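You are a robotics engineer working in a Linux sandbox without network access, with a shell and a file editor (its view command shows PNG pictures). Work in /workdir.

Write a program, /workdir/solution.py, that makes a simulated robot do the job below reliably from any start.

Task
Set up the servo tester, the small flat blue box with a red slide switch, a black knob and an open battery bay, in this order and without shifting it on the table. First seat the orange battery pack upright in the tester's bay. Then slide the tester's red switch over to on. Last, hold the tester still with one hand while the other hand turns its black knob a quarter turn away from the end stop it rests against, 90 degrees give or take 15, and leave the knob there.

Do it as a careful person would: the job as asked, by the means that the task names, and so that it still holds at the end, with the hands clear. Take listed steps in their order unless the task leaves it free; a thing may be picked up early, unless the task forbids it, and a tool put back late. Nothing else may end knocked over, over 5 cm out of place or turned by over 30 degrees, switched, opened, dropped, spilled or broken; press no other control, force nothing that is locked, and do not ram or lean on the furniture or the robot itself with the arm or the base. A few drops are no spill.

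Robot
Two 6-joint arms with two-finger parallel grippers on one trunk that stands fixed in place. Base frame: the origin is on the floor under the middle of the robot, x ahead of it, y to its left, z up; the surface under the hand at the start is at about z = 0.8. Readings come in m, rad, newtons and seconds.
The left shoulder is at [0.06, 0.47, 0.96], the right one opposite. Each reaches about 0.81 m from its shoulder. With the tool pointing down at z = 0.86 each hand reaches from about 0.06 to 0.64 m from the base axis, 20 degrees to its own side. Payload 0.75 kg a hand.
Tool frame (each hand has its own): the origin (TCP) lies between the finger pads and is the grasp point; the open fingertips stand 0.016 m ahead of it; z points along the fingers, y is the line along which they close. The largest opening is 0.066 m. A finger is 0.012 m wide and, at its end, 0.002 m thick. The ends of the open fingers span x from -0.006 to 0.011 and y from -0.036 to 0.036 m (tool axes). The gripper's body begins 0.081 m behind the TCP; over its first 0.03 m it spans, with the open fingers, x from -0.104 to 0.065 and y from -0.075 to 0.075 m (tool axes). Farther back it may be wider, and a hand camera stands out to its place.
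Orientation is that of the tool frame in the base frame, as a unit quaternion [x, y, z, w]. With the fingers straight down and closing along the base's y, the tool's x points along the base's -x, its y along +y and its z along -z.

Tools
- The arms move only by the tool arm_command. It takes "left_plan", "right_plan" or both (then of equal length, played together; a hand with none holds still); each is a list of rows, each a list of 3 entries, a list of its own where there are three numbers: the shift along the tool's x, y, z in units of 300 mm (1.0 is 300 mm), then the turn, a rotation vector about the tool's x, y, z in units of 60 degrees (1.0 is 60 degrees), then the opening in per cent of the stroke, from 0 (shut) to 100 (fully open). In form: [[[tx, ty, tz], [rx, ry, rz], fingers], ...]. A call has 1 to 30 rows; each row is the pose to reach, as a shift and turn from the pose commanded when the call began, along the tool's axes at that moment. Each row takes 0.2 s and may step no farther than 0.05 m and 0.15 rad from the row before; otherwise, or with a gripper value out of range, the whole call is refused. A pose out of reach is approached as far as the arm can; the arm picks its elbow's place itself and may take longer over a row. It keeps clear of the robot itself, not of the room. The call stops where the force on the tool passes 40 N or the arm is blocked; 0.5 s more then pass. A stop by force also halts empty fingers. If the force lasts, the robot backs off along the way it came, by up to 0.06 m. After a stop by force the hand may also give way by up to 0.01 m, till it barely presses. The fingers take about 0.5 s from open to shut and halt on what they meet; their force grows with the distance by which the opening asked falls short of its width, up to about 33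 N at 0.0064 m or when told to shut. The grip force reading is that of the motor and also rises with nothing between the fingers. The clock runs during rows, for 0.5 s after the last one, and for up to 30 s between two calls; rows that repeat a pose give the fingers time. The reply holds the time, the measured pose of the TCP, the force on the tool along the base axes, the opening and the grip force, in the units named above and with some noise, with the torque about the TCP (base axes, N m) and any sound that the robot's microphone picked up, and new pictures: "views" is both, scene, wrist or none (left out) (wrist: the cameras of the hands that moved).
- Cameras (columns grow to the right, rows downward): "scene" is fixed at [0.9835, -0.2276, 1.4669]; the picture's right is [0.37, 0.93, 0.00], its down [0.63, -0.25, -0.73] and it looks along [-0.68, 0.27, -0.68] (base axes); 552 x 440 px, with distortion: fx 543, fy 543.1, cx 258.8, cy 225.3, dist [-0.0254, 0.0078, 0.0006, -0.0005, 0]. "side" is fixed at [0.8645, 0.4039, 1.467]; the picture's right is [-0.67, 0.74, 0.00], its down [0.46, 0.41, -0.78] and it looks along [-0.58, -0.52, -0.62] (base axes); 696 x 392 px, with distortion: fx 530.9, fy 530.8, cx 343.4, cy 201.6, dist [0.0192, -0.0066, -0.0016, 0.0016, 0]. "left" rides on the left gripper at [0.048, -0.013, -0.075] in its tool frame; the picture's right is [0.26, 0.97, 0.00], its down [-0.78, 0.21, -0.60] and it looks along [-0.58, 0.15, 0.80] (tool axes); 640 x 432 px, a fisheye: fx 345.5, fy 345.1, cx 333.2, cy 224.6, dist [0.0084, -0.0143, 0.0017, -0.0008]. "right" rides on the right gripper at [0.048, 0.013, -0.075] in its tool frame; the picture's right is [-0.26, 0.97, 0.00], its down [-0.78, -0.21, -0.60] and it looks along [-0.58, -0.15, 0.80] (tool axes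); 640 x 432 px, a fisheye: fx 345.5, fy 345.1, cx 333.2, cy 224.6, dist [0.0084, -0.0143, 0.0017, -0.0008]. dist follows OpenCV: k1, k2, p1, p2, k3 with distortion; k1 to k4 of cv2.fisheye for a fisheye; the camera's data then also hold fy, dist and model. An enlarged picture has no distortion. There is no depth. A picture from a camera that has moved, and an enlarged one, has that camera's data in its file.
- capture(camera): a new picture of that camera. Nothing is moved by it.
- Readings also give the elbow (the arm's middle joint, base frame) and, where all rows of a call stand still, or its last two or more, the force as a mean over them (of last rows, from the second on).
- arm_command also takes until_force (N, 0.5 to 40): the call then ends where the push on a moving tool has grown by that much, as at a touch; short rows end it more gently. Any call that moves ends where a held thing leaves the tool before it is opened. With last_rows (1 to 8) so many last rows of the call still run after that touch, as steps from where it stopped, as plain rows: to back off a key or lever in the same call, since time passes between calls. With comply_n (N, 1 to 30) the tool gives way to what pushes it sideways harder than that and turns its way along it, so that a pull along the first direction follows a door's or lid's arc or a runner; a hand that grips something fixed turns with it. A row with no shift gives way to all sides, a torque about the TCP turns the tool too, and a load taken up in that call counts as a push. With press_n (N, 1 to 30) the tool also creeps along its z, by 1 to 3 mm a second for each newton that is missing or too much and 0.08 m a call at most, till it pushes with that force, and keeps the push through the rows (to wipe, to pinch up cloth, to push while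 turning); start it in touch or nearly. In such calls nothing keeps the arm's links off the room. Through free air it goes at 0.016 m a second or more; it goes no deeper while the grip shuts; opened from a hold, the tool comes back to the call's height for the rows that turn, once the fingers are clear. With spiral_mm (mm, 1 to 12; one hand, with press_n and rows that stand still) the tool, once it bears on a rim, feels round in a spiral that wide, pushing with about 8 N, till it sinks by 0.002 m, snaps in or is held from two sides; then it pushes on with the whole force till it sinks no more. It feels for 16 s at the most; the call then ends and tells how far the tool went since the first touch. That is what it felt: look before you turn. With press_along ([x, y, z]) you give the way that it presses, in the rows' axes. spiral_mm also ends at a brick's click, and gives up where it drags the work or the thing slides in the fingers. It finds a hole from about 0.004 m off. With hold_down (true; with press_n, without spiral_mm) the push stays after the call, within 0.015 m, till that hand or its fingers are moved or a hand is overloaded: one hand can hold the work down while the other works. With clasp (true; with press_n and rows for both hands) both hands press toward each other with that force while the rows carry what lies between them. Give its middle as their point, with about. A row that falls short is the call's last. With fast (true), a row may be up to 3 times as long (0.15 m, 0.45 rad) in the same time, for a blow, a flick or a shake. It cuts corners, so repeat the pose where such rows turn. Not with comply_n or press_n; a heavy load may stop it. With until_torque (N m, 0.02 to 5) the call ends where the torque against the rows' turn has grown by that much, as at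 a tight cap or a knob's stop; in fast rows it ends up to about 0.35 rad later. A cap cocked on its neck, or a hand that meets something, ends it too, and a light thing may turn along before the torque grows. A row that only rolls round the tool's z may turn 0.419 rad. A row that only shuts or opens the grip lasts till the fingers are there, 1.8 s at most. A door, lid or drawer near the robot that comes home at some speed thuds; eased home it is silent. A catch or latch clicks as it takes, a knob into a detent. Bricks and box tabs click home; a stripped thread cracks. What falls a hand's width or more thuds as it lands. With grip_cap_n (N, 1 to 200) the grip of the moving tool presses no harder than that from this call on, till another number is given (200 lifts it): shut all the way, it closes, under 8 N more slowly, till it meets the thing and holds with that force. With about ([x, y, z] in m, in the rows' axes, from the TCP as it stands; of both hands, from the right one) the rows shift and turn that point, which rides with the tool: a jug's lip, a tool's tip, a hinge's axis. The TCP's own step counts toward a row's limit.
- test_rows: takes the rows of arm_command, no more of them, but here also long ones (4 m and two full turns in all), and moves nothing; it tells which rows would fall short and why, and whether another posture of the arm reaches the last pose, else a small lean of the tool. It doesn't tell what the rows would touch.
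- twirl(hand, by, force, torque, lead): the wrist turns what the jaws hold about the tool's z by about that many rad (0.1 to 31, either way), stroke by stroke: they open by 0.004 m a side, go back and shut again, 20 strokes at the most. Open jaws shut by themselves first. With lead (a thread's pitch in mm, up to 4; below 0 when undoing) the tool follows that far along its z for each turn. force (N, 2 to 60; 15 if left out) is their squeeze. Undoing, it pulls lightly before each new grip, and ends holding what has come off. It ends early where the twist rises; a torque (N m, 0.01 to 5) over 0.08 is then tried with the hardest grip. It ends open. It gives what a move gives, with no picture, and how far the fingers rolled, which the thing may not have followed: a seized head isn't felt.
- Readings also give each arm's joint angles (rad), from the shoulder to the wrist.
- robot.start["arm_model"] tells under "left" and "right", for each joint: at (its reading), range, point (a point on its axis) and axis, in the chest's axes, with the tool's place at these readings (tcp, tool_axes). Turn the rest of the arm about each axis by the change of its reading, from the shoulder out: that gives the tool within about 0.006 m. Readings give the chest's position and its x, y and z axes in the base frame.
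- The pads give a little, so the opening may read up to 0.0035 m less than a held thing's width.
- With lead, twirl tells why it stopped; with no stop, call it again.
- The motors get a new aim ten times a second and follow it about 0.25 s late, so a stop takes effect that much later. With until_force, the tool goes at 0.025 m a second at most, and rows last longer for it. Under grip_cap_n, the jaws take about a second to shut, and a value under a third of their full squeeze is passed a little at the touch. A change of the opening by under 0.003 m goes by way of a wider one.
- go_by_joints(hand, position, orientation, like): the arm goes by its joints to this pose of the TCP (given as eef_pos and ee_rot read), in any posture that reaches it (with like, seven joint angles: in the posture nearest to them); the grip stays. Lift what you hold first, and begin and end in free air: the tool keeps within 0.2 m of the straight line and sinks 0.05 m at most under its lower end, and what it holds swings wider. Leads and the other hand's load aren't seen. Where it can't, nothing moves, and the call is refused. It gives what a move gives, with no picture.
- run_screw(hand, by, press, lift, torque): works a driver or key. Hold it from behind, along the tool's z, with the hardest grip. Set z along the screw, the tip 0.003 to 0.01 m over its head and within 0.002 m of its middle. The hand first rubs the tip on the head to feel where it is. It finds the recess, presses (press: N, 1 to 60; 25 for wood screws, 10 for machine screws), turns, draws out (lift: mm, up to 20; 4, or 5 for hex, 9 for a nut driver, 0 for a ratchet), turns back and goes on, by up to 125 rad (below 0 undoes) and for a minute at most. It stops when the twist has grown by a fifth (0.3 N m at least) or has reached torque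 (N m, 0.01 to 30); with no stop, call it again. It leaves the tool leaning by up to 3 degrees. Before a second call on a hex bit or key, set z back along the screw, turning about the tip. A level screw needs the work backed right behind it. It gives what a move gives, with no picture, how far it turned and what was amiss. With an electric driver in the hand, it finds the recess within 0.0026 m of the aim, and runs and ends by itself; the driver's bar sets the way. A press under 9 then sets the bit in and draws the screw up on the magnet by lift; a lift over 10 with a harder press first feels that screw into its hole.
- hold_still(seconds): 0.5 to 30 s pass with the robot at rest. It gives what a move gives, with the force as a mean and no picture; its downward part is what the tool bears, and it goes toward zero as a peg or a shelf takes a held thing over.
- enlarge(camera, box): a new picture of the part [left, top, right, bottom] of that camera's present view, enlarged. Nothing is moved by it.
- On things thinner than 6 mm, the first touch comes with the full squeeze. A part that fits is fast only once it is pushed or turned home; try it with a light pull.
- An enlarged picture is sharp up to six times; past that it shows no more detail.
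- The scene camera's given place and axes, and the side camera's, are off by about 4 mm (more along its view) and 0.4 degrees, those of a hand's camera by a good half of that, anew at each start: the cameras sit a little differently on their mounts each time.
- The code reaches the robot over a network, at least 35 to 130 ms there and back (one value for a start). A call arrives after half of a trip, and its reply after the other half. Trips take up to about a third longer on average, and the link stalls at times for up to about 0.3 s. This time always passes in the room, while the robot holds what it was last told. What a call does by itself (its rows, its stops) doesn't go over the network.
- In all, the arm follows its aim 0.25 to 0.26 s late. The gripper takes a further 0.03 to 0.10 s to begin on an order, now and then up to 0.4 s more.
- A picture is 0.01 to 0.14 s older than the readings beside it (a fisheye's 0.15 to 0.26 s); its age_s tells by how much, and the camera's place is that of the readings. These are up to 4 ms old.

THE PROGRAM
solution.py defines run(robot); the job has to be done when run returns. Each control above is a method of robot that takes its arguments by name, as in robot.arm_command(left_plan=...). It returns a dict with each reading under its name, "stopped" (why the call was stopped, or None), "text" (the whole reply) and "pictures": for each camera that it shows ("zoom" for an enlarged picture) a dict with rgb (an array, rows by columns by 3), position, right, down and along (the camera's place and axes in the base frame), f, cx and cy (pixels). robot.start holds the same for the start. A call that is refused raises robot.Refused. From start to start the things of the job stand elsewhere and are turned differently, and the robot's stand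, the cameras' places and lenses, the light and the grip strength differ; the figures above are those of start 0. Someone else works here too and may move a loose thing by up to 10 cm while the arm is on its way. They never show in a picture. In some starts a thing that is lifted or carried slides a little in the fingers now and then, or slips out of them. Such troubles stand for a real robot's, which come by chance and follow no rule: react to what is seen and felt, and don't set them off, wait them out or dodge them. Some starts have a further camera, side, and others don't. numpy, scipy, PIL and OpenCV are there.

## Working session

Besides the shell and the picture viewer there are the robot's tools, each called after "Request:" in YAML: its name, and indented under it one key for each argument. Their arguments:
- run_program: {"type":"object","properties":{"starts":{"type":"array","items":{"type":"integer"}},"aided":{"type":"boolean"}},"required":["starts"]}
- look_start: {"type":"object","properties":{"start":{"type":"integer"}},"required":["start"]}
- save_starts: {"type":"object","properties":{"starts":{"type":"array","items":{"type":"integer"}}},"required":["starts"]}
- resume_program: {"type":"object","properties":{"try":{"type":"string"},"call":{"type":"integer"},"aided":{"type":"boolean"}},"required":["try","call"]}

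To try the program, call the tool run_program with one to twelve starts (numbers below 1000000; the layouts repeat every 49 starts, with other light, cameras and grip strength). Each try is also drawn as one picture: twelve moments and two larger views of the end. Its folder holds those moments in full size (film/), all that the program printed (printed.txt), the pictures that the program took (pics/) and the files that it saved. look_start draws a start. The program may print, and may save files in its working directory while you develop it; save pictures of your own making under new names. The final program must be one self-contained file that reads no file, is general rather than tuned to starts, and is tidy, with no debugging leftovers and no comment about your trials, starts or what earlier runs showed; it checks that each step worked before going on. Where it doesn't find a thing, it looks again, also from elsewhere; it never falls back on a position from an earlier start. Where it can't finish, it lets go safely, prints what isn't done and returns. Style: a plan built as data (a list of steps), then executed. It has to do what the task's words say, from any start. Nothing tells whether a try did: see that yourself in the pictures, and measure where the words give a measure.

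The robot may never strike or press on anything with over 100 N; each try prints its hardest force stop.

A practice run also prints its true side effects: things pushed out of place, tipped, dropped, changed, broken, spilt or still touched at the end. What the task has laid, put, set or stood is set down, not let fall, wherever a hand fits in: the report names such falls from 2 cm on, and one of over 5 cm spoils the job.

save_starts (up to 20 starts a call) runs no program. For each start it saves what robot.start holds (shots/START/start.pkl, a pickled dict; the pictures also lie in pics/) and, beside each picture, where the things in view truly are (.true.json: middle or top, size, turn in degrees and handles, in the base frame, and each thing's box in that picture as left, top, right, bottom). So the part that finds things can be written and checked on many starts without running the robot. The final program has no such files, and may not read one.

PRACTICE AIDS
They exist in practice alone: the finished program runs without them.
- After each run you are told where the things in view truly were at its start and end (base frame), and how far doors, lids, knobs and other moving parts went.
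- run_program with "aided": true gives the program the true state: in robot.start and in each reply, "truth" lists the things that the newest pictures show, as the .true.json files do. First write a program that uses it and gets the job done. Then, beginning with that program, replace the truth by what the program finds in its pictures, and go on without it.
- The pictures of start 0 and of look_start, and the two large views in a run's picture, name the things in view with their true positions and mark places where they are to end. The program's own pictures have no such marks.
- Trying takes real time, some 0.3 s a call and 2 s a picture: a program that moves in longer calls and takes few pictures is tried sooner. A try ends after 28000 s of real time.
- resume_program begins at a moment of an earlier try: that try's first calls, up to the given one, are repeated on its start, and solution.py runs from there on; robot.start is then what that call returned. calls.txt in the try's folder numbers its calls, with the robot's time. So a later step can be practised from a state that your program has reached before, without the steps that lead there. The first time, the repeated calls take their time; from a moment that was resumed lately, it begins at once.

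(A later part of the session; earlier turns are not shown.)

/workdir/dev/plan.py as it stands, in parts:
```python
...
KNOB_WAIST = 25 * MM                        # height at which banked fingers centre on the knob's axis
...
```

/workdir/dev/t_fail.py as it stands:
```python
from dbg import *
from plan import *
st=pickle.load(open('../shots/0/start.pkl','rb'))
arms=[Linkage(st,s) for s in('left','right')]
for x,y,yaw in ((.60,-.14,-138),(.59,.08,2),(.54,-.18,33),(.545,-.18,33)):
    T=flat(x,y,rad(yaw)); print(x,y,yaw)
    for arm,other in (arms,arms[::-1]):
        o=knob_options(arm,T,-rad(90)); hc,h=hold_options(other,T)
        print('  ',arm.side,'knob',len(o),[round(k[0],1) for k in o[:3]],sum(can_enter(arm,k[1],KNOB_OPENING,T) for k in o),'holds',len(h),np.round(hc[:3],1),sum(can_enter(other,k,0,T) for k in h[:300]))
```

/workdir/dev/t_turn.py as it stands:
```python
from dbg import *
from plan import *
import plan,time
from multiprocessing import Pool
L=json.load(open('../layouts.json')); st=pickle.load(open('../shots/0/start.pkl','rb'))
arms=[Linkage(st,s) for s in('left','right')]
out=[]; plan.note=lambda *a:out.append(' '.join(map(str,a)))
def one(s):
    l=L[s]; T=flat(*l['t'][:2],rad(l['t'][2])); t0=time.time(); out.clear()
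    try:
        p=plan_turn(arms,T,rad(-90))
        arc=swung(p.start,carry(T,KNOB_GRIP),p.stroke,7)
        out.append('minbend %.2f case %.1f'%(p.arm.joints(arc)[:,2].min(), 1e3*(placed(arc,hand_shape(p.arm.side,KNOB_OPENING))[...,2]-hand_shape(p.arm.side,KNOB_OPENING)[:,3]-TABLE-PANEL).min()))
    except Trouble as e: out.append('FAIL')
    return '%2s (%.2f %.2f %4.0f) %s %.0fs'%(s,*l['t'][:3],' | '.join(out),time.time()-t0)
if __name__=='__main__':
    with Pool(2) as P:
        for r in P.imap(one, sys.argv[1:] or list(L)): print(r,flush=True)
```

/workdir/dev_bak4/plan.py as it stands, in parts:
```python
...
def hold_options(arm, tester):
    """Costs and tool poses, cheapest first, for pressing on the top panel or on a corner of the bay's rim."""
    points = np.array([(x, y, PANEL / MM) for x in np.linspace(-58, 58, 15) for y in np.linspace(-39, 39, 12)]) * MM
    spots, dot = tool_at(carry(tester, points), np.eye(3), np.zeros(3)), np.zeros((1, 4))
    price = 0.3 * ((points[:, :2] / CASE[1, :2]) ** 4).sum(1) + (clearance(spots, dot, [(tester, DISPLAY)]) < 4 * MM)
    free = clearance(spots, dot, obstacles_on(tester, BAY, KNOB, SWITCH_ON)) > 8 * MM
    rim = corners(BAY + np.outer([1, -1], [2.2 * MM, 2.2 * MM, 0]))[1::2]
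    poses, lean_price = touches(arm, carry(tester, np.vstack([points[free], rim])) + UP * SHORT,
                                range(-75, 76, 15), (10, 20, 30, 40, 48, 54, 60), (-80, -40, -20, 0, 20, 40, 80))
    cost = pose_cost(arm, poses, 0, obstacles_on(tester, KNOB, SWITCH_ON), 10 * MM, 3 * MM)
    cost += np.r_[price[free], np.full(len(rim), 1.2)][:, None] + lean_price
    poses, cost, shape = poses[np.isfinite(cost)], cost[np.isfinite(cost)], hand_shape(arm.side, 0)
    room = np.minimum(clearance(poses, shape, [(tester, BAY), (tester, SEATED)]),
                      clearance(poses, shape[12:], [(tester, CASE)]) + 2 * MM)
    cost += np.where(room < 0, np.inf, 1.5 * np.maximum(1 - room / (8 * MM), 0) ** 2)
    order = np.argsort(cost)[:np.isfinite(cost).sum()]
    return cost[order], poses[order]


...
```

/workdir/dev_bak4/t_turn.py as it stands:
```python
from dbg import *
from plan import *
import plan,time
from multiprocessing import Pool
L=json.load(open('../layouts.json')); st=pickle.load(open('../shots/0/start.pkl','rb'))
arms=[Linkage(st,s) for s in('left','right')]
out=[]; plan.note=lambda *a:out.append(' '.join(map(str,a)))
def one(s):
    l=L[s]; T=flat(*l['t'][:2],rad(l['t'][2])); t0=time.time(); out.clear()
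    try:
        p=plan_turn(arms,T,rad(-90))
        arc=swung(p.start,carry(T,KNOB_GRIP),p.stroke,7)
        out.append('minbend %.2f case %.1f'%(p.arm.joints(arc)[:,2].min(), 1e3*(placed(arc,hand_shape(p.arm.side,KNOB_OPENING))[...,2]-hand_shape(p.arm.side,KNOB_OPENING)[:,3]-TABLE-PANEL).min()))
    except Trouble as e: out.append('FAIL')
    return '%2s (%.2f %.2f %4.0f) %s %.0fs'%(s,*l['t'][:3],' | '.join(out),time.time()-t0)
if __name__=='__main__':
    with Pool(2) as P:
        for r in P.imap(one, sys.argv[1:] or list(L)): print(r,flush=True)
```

Request:
run_program:
  starts: [888888,888937,77,2037,2020,777777]
  aided: true

```text
start 888888: the program ran to its end; ended at 323 s after 169 calls; force stops 0; side effects: none; picture: runs/032_start888888/film.png
truly, at the start (base frame, m): battery pack middle [0.325, 0.14, 0.836], turned 162.0 degrees; servo tester bay top [0.527, -0.164, 0.822], turned 65.0 degrees; servo tester switch middle [0.566, -0.19, 0.825], slid to 0.0 (shut 0.0, open 0.012); servo tester middle [0.563, -0.138, 0.822], turned 65.0 degrees; servo tester knob middle [0.593, -0.115, 0.826], turned to -70.0 degrees (shut -70.0, open 70.0)
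truly, at the end (base frame, m): battery pack middle [0.527, -0.163, 0.858], turned 66.0 degrees; servo tester bay top [0.527, -0.164, 0.822], turned 65.0 degrees; servo tester switch middle [0.57, -0.179, 0.825], slid to 0.012 (shut 0.0, open 0.012); servo tester middle [0.563, -0.138, 0.822], turned 65.0 degrees; servo tester knob middle [0.593, -0.115, 0.826], turned to 21.2 degrees (shut -70.0, open 70.0); extension lead plug middle [0.546, -0.131, 0.825], turned 65.0 degrees
truly, parts that move: servo tester switch slides from 0 (shut) to 12 (open) mm: 0 at the start, 0 to 12 on the way, 12 at the end; servo tester knob turns from -70 (shut) to 70 (open) degrees: -70 at the start, -70 to 21.2 on the way, 21.2 at the end; servo tester bay contact slides from 0 (shut) to 2 (open) mm: -0 at the start, -0 to 2.1 on the way, 2 at the end; throttle knob turns from -60 (shut) to 60 (open) degrees: -60 at the start, -60 to -60 on the way, -60 at the end; thrust stand arming switch slides from 0 (shut) to 12 (open) mm: 0 at the start, 0 to 0 on the way, 0 at the end
has side: True
All steps are done.
calls 169 pictures 51 clock 322.4

start 888937: the program ran to its end; ended at 262 s after 144 calls; force stops 0; side effects: none; picture: runs/032_start888937/film.png
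truly, at the start (base frame, m): battery pack middle [0.325, 0.14, 0.836], turned 162.0 degrees; servo tester bay top [0.527, -0.164, 0.822], turned 65.0 degrees; servo tester switch middle [0.566, -0.19, 0.825], slid to 0.0 (shut 0.0, open 0.012); servo tester middle [0.563, -0.138, 0.822], turned 65.0 degrees; servo tester knob middle [0.593, -0.115, 0.826], turned to -70.0 degrees (shut -70.0, open 70.0); extension lead plug middle [0.547, -0.131, 0.825], turned 65.0 degrees; banana plug middle [0.694, -0.171, 0.803], turned 107.0 degrees; servo extension lead middle [0.669, -0.044, 0.806]
truly, at the end (base frame, m): battery pack middle [0.525, -0.165, 0.858], turned 65.0 degrees; servo tester bay top [0.526, -0.164, 0.822], turned 65.0 degrees; servo tester switch middle [0.57, -0.179, 0.825], slid to 0.012 (shut 0.0, open 0.012); servo tester middle [0.562, -0.138, 0.822], turned 65.0 degrees; servo tester knob middle [0.593, -0.115, 0.826], turned to 16.1 degrees (shut -70.0, open 70.0); extension lead plug middle [0.546, -0.131, 0.825], turned 65.0 degrees
truly, parts that move: servo tester switch slides from 0 (shut) to 12 (open) mm: 0 at the start, 0 to 12 on the way, 12 at the end; servo tester knob turns from -70 (shut) to 70 (open) degrees: -70 at the start, -70 to 16.1 on the way, 16.1 at the end; servo tester bay contact slides from 0 (shut) to 2 (open) mm: -0 at the start, -0 to 2.1 on the way, 2 at the end; throttle knob turns from -60 (shut) to 60 (open) degrees: -60 at the start, -60 to -60 on the way, -60 at the end; thrust stand arming switch slides from 0 (shut) to 12 (open) mm: 0 at the start, 0 to 0 on the way, 0 at the end
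has side: True
All steps are done.
calls 144 pictures 51 clock 261.5

start 77: the program ran to its end; ended at 275 s after 150 calls; force stops 0; side effects: none; picture: runs/032_start77/film.png
truly, at the start (base frame, m): battery pack middle [0.325, 0.14, 0.836], turned 162.0 degrees; servo tester bay top [0.527, -0.163, 0.822], turned 65.0 degrees; servo tester switch middle [0.566, -0.19, 0.825], slid to 0.0 (shut 0.0, open 0.012); servo tester middle [0.563, -0.138, 0.822], turned 65.0 degrees; servo tester knob middle [0.593, -0.115, 0.826], turned to -70.0 degrees (shut -70.0, open 70.0)
truly, at the end (base frame, m): battery pack middle [0.53, -0.164, 0.858], turned 68.0 degrees; servo tester bay top [0.531, -0.164, 0.822], turned 68.0 degrees; servo tester switch middle [0.575, -0.177, 0.825], slid to 0.012 (shut 0.0, open 0.012); servo tester middle [0.566, -0.137, 0.822], turned 68.0 degrees; servo tester knob middle [0.595, -0.112, 0.826], turned to 22.4 degrees (shut -70.0, open 70.0); extension lead plug middle [0.549, -0.13, 0.825], turned 68.0 degrees
truly, parts that move: servo tester switch slides from 0 (shut) to 12 (open) mm: 0 at the start, 0 to 12 on the way, 12 at the end; servo tester knob turns from -70 (shut) to 70 (open) degrees: -70 at the start, -70 to 22.4 on the way, 22.4 at the end; servo tester bay contact slides from 0 (shut) to 2 (open) mm: -0 at the start, -0 to 2.1 on the way, 2 at the end; throttle knob turns from -60 (shut) to 60 (open) degrees: -60 at the start, -60 to -60 on the way, -60 at the end; thrust stand arming switch slides from 0 (shut) to 12 (open) mm: 0 at the start, 0 to 0 on the way, 0 at the end
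has side: True
All steps are done.
calls 150 pictures 49 clock 274.9

start 2037: the program ran to its end; ended at 286 s after 159 calls; force stops 0; side effects: none; picture: runs/032_start2037/film.png
truly, at the start (base frame, m): battery pack middle [0.325, 0.14, 0.836], turned 162.0 degrees; servo tester bay top [0.527, -0.163, 0.822], turned 65.0 degrees; servo tester switch middle [0.566, -0.19, 0.825], slid to 0.0 (shut 0.0, open 0.012); servo tester middle [0.563, -0.138, 0.822], turned 65.0 degrees; servo tester knob middle [0.593, -0.115, 0.826], turned to -70.0 degrees (shut -70.0, open 70.0); extension lead plug middle [0.547, -0.131, 0.825], turned 65.0 degrees
truly, at the end (base frame, m): battery pack middle [0.527, -0.162, 0.858], turned 66.0 degrees; servo tester bay top [0.528, -0.163, 0.822], turned 66.0 degrees; servo tester switch middle [0.572, -0.178, 0.825], slid to 0.012 (shut 0.0, open 0.012); servo tester middle [0.564, -0.137, 0.822], turned 66.0 degrees; servo tester knob middle [0.594, -0.114, 0.826], turned to 21.5 degrees (shut -70.0, open 70.0); extension lead plug middle [0.547, -0.13, 0.825], turned 66.0 degrees
truly, parts that move: servo tester switch slides from 0 (shut) to 12 (open) mm: 0 at the start, 0 to 12 on the way, 12 at the end; servo tester knob turns from -70 (shut) to 70 (open) degrees: -70 at the start, -70 to 21.5 on the way, 21.5 at the end; servo tester bay contact slides from 0 (shut) to 2 (open) mm: -0 at the start, -0 to 2.1 on the way, 2 at the end; throttle knob turns from -60 (shut) to 60 (open) degrees: -60 at the start, -60 to -60 on the way, -60 at the end; thrust stand arming switch slides from 0 (shut) to 12 (open) mm: 0 at the start, 0 to 0 on the way, 0 at the end
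has side: True
All steps are done.
calls 159 pictures 53 clock 286.0

start 2020: the program ran to its end; ended at 274 s after 140 calls; force stops 0; side effects: none; picture: runs/032_start2020/film.png
truly, at the start (base frame, m): battery pack middle [0.516, 0.184, 0.836], turned -98.0 degrees; servo tester bay top [0.594, -0.175, 0.822], turned 160.0 degrees; servo tester switch middle [0.617, -0.134, 0.825], slid to 0.0 (shut 0.0, open 0.012); servo tester middle [0.566, -0.141, 0.822], turned 160.0 degrees; servo tester knob middle [0.54, -0.112, 0.826], turned to -70.0 degrees (shut -70.0, open 70.0); plywood former middle [0.29, 0.895, 0.853], turned 0.0 degrees; sanding block middle [0.49, 0.875, 0.865], turned -80.0 degrees; resin cup middle [0.13, 0.895, 0.88], turned -90.0 degrees; sponge middle [0.51, 1.035, 0.866]; paint brush middle [0.33, 1.065, 0.856], turned 0.0 degrees; measuring cup middle [0.01, 0.895, 0.88], turned -90.0 degrees
truly, at the end (base frame, m): battery pack middle [0.593, -0.175, 0.858], turned 162.0 degrees; servo tester bay top [0.593, -0.175, 0.822], turned 159.0 degrees; servo tester switch middle [0.606, -0.131, 0.825], slid to 0.012 (shut 0.0, open 0.012); servo tester middle [0.565, -0.141, 0.822], turned 159.0 degrees; servo tester knob middle [0.54, -0.112, 0.826], turned to 19.3 degrees (shut -70.0, open 70.0); extension lead plug middle [0.559, -0.158, 0.825], turned 159.0 degrees
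truly, parts that move: servo tester switch slides from 0 (shut) to 12 (open) mm: 0 at the start, 0 to 12 on the way, 12 at the end; servo tester knob turns from -70 (shut) to 70 (open) degrees: -70 at the start, -70 to 19.3 on the way, 19.3 at the end; thrust stand arming switch slides from 0 (shut) to 12 (open) mm: 0 at the start, 0 to 0 on the way, 0 at the end; throttle knob turns from -60 (shut) to 60 (open) degrees: -60 at the start, -60 to -60 on the way, -60 at the end; thrust stand guard lid turns from 0 (shut) to 105 (open) degrees: -0 at the start, -0 to -0 on the way, -0 at the end; second folding propeller half turns from 0 (shut) to 85 (open) degrees: -0 at the start, -0 to -0 on the way, -0 at the end; port aileron turns from -18 (shut) to 18 (open) degrees: 0 at the start, 0 to 0 on the way, 0 at the end; servo tester bay contact slides from 0 (shut) to 2 (open) mm: -0 at the start, -0 to -0 on the way, -0 at the end
has side: True
All steps are done.
calls 140 pictures 52 clock 273.8

start 777777: the program ran to its end; ended at 264 s after 129 calls; force stops 0; side effects: none; picture: runs/032_start777777/film.png
truly, at the start (base frame, m): battery pack middle [0.489, 0.146, 0.836], turned -95.0 degrees; servo tester bay top [0.548, -0.033, 0.822], turned 14.0 degrees; servo tester switch middle [0.551, -0.079, 0.825], slid to 0.0 (shut 0.0, open 0.012); servo tester middle [0.59, -0.045, 0.822], turned 14.0 degrees; servo tester knob middle [0.627, -0.054, 0.826], turned to -70.0 degrees (shut -70.0, open 70.0); extension lead plug middle [0.586, -0.028, 0.825], turned 14.0 degrees
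truly, at the end (base frame, m): battery pack middle [0.546, -0.032, 0.858], turned -167.0 degrees; servo tester bay top [0.546, -0.032, 0.822], turned 13.0 degrees; servo tester switch middle [0.56, -0.076, 0.825], slid to 0.012 (shut 0.0, open 0.012); servo tester middle [0.588, -0.045, 0.822], turned 13.0 degrees; servo tester knob middle [0.625, -0.055, 0.826], turned to 22.1 degrees (shut -70.0, open 70.0)
truly, parts that move: servo tester switch slides from 0 (shut) to 12 (open) mm: 0 at the start, 0 to 12 on the way, 12 at the end; servo tester knob turns from -70 (shut) to 70 (open) degrees: -70 at the start, -70 to 22.1 on the way, 22.1 at the end; throttle knob turns from -60 (shut) to 60 (open) degrees: -60 at the start, -60 to -60 on the way, -60 at the end; thrust stand arming switch slides from 0 (shut) to 12 (open) mm: 0 at the start, 0 to 0 on the way, 0 at the end
has side: True
All steps are done.
calls 129 pictures 40 clock 264.2
```

```bash
cd /workdir/dev
sed -i 's/(10, 20, 30, 40, 48, 54, 60), (-80/(10, 20, 30, 40, 48, 54, 60, 66, 72), (-80/' plan.py; python3 t_fail.py; OMP_NUM_THREADS=1 python3 t_turn.py | awk '{print}' | sort -t't' -k5 | awk '$8>3.4 || /FAIL/' | cut -c1-170
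```

```text
0.6 -0.14 -138
   left knob 0 [] 0 holds 19869 [0.3 0.3 0.3] 300
   right knob 150 [np.float64(0.3), np.float64(0.4), np.float64(0.4)] 150 holds 0 [] 0
0.59 0.08 2
   left knob 0 [] 0 holds 2386 [1.1 1.1 1.1] 275
   right knob 0 [] 0 holds 2648 [0.6 0.6 0.6] 293
0.54 -0.18 33
   left knob 0 [] 0 holds 13115 [0.1 0.1 0.1] 300
   right knob 137 [np.float64(1.4), np.float64(1.5), np.float64(1.7)] 137 holds 14 [7.5 7.7 9. ] 0
0.545 -0.18 33
   left knob 0 [] 0 holds 12487 [0.1 0.1 0.1] 300
   right knob 135 [np.float64(1.6), np.float64(1.6), np.float64(1.9)] 135 holds 7 [8.4 9.1 9.4] 0
35 (0.47 -0.13   82) turn cost 2.0 r tilt 4 bank  0 bend0.77 lift1.05 -90 hold l tilt54 bank 31 bend1.09 lift1.04 [56. 36. 25.] | minbend 0.76 case 3.7 2s
29 (0.52 -0.16  178) turn cost 3.7 r tilt 4 bank  0 bend0.86 lift1.01 -45 hold l tilt54 bank-31 bend0.83 lift1.17 [ 55. -38.  25.] | minbend 0.86 case 3.6 2s
39 (0.45 -0.20 -174) turn cost 3.7 r tilt 4 bank  0 bend1.35 lift0.74 -45 hold l tilt54 bank 31 bend0.85 lift1.16 [ 57. -36.  25.] | minbend 1.35 case 3.6 2s
 2 (0.51 -0.14   95) turn cost 3.4 r tilt 8 bank  0 bend0.68 lift1.10 -45 hold l tilt60 bank 34 bend0.95 lift1.15 [56. 37. 25.] | minbend 0.68 case 3.5 1s
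20 (0.55 -0.15  -96) turn cost 1.7 r tilt 8 bank  0 bend1.03 lift0.92 -90 hold l tilt54 bank -0 bend0.78 lift1.20 [-56. -38.  24.] | minbend 0.97 case 3.5 1s
27 (0.46 -0.13 -139) turn cost 1.5 r tilt 8 bank  0 bend1.36 lift0.74 -90 hold l tilt54 bank-16 bend0.87 lift1.15 [-55. -30.  25.] | minbend 1.17 case 3.5 2s
38 (0.41 -0.14 -143) turn cost 1.5 r tilt 8 bank  0 bend1.58 lift0.61 -90 hold l tilt54 bank-16 bend0.95 lift1.11 [-55. -30.  25.] | minbend 1.41 case 3.5 2s
 9 (0.48 -0.10  -75) turn cost 1.2 r tilt 8 bank  8 bend0.93 lift0.97 -90 hold l tilt40 bank-24 bend1.07 lift0.98 [-54. -16.  24.] | minbend 0.93 case 2.5 2s
30 (0.42 -0.08  -86) turn cost 1.2 r tilt 8 bank  8 bend1.23 lift0.80 -90 hold l tilt40 bank-24 bend1.26 lift0.88 [-54. -24.  24.] | minbend 1.23 case 2.5 3s
13 (0.56 -0.16  148) turn cost 4.6 r tilt 9 bank  8 bend0.70 lift1.09 -45 hold l tilt60 bank  0 bend0.74 lift1.25 [ 56. -38.  25.] | minbend 0.70 case 2.5 2s
 3 (0.46 -0.08 -127) turn cost 1.4 r tilt 9 bank  8 bend1.17 lift0.84 -90 hold l tilt40 bank-13 bend1.00 lift1.02 [-54. -30.  24.] | minbend 1.15 case 2.5 3s
16 (0.43 -0.09  -77) turn cost 1.2 r tilt 9 bank  8 bend1.21 lift0.82 -90 hold l tilt40 bank 24 bend1.16 lift0.93 [-54. -19.  24.] | minbend 1.21 case 2.5 2s
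 8 (0.38 -0.05  -68) turn cost 1.4 r tilt 9 bank  8 bend1.22 lift0.81 -90 hold l tilt40 bank 13 bend1.51 lift0.75 [-54. -26.  24.] | minbend 1.22 case 2.5 3s
36 (0.50 -0.09  -11) turn cost 1.9 r tilt11 bank  8 bend0.69 lift1.10 -90 hold l tilt48 bank 29 bend0.89 lift1.11 [-55. -27.  25.] | minbend 0.69 case 2.5 1s
17 (0.54 -0.17    0) turn cost 4.4 r tilt11 bank  8 bend0.76 lift1.06 -90 hold l tilt60 bank 59 bend0.74 lift1.21 [-59.  34.  50.] | minbend 0.76 case 2.5 1s
 7 (0.47 -0.10 -102) turn cost 1.2 r tilt12 bank  0 bend1.23 lift0.81 -90 hold l tilt48 bank-29 bend1.05 lift1.03 [-55. -23.  25.] | minbend 1.23 case 3.3 2s
11 (0.57 -0.14  160) turn cost 4.6 r tilt16 bank 16 bend0.84 lift1.02 -45 hold l tilt54 bank 31 bend0.78 lift1.20 [ 56. -36.  25.] | minbend 0.84 case 2.5 2s
 4 (0.45 -0.01   99) turn cost 1.6 l tilt18 bank -8 bend0.79 lift1.05 -90 hold r tilt48 bank 15 bend1.33 lift0.89 [-54. -25.  25.] | minbend 0.79 case 2.5 2s
33 (0.41 -0.03  -77) turn cost 1.3 r tilt20 bank  0 bend1.10 lift0.90 -90 hold l tilt40 bank 24 bend1.54 lift0.74 [-54. -19.  24.] | minbend 1.10 case 3.0 4s
25 (0.41 -0.12  -72) turn cost 1.2 r tilt20 bank  0 bend1.27 lift0.81 -90 hold l tilt30 bank 19 bend0.97 lift1.00 [-54. -27.  23.] | minbend 1.27 case 2.9 2s
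12 (0.40 0.09 -167) turn cost 1.7 l tilt20 bank  0 bend1.60 lift0.62 -90 hold r tilt54 bank 31 bend1.38 lift0.90 [40. 36. 25.] | minbend 1.42 case 3.0 3s
28 (0.56 -0.14   65) turn cost 8.5 r tilt22 bank 16 bend0.67 lift1.12 -15 hold l tilt54 bank-31 bend0.68 lift1.24 [57. 36. 25.] | minbend 0.67 case 2.5 1s
24 (0.54 -0.05 -133) turn cost 1.7 r tilt28 bank  0 bend1.01 lift0.97 -90 hold l tilt54 bank  0 bend0.88 lift1.15 [-56. -30.  24.] | minbend 0.82 case 2.8 2s
 6 (0.41 0.03  -87) turn cost 1.2 r tilt28 bank  0 bend1.15 lift0.89 -90 hold l tilt40 bank-13 bend1.69 lift0.66 [-54. -18.  24.] | minbend 1.15 case 2.8 6s
34 (0.44 0.01   -3) turn cost 1.9 r tilt32 bank  0 bend0.80 lift1.10 -45 hold l tilt30 bank-10 bend1.09 lift0.93 [52. 35. 23.] | minbend 0.80 case 2.6 2s
21 (0.55 0.00  -63) turn cost 2.0 r tilt32 bank  0 bend0.83 lift1.08 -45 hold l tilt40 bank-13 bend1.19 lift0.92 [-54. -26.  24.] | minbend 0.83 case 2.8 2s
19 (0.48 0.02  121) turn cost 1.6 l tilt32 bank  0 bend1.28 lift0.84 -90 hold r tilt40 bank 39 bend0.85 lift1.10 [-57. -28.  23.] | minbend 0.79 case 2.8 2s
23 (0.61 0.06 -121) turn cost 3.2 l tilt36 bank  0 bend0.77 lift1.12 -45 hold r tilt54 bank 53 bend0.79 lift1.19 [56. 41. 23.] | minbend 0.77 case 2.8 1s
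 1 (0.49 0.00  119) turn cost 1.9 l tilt36 bank  0 bend1.18 lift0.91 -90 hold r tilt40 bank 24 bend0.84 lift1.10 [-55. -35.  24.] | minbend 0.69 case 2.8 2s
 5 (0.47 0.01    8) turn cost 2.3 r tilt37 bank  8 bend0.72 lift1.15 -45 hold l tilt30 bank-10 bend1.08 lift0.94 [51. 35. 23.] | minbend 0.72 case 2.5 2s
10 (0.55 -0.10    7) turn cost 5.1 r tilt40 bank  0 bend0.69 lift1.18 -45 hold l tilt48 bank 47 bend0.88 lift1.07 [-58.  34.  49.] | minbend 0.69 case 2.6 1s
15 (0.53 -0.08  138) turn cost 3.2 l tilt40 bank  0 bend0.75 lift1.14 -45 hold r tilt48 bank 47 bend0.76 lift1.18 [-58. -28.  23.] | minbend 0.75 case 2.8 2s
22 (0.48 0.08  -34) turn cost 2.6 r tilt40 bank  0 bend0.79 lift1.13 -45 hold l tilt40 bank-24 bend0.80 lift1.12 [61. 36. 24.] | minbend 0.79 case 2.8 2s
18 (0.54 0.02  -22) turn cost 3.3 r tilt40 bank  0 bend0.80 lift1.12 -45 hold l tilt54 bank-53 bend0.70 lift1.24 [61. 39. 23.] | minbend 0.80 case 2.8 1s
14 (0.55 0.03  -65) turn cost 2.1 r tilt40 bank  0 bend0.81 lift1.11 -45 hold l tilt40 bank  0 bend1.27 lift0.88 [-54. -18.  24.] | minbend 0.81 case 2.8 2s
37 (0.57 -0.03   -9) turn cost 4.3 r tilt41 bank  8 bend0.64 lift1.20 -45 hold l tilt66 bank 36 bend1.04 lift1.14 [-56. -12.  26.] | minbend 0.64 case 2.5 1s
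26 (0.50 0.05    1) turn cost 2.6 r tilt44 bank  0 bend0.68 lift1.20 -45 hold l tilt30 bank-10 bend0.86 lift1.05 [59. 35. 23.] | minbend 0.68 case 2.8 1s
32 (0.56 -0.01   98) turn cost 3.0 l tilt45 bank -8 bend0.98 lift1.04 -45 hold r tilt40 bank 24 bend0.82 lift1.11 [-55. -35.  24.] | minbend 0.67 case 2.5 1s
31 (0.53 0.09  -29) turn cost 3.5 r tilt48 bank  0 bend0.60 lift1.26 -45 hold l tilt40 bank-24 bend0.84 lift1.10 [62. 37. 24.] | minbend 0.60 case 2.9 1s
 0 (0.59 -0.04   14) turn cost 5.7 r tilt52 bank  0 bend0.62 lift1.26 -22 hold l tilt54 bank-53 bend0.67 lift1.26 [44. 38. 23.] | minbend 0.62 case 2.9 1s
```

```bash
cd /workdir; wc -l dev/*.py; grep -n "66, 72" dev/plan.py
```

```text
    14 dev/a1.py
    30 dev/a2.py
    25 dev/a3.py
    13 dev/a4.py
    61 dev/a5.py
    41 dev/a6.py
    24 dev/a7.py
    14 dev/a8.py
   377 dev/arm.py
   100 dev/base.py
   205 dev/bench.py
    13 dev/build.py
    10 dev/c1.py
    18 dev/c2.py
    13 dev/c3.py
    24 dev/c4.py
    11 dev/c5.py
    23 dev/c6.py
    14 dev/c7.py
    35 dev/c8.py
    24 dev/dbg.py
    68 dev/devtail.py
    35 dev/e1.py
    24 dev/e2.py
    14 dev/e3.py
    15 dev/e4.py
    30 dev/e5.py
    85 dev/geom.py
    19 dev/holdshift.py
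    13 dev/j1.py
   304 dev/job.py
     5 dev/noside.py
   244 dev/plan.py
    17 dev/shifts.py
    16 dev/slips.py
    19 dev/t2.py
    22 dev/t3.py
    17 dev/t_28.py
    16 dev/t_carry.py
     9 dev/t_fail.py
    18 dev/t_hard.py
    17 dev/t_hard2.py
    22 dev/t_hard3.py
    12 dev/t_k.py
    13 dev/t_lie.py
    29 dev/t_lie2.py
    12 dev/t_plan.py
    23 dev/t_rand.py
    14 dev/t_sl.py
    27 dev/t_sl2.py
    15 dev/t_spot.py
    11 dev/t_survey.py
    18 dev/t_turn.py
    25 dev/t_vant.py
    19 dev/t_wrong.py
    15 dev/v1.py
   454 dev/vision.py
     9 dev/x5.py
  2814 total
162:                                range(-75, 76, 15), (10, 20, 30, 40, 48, 54, 60, 66, 72), (-80, -40, -20, 0, 20, 40, 80))
```

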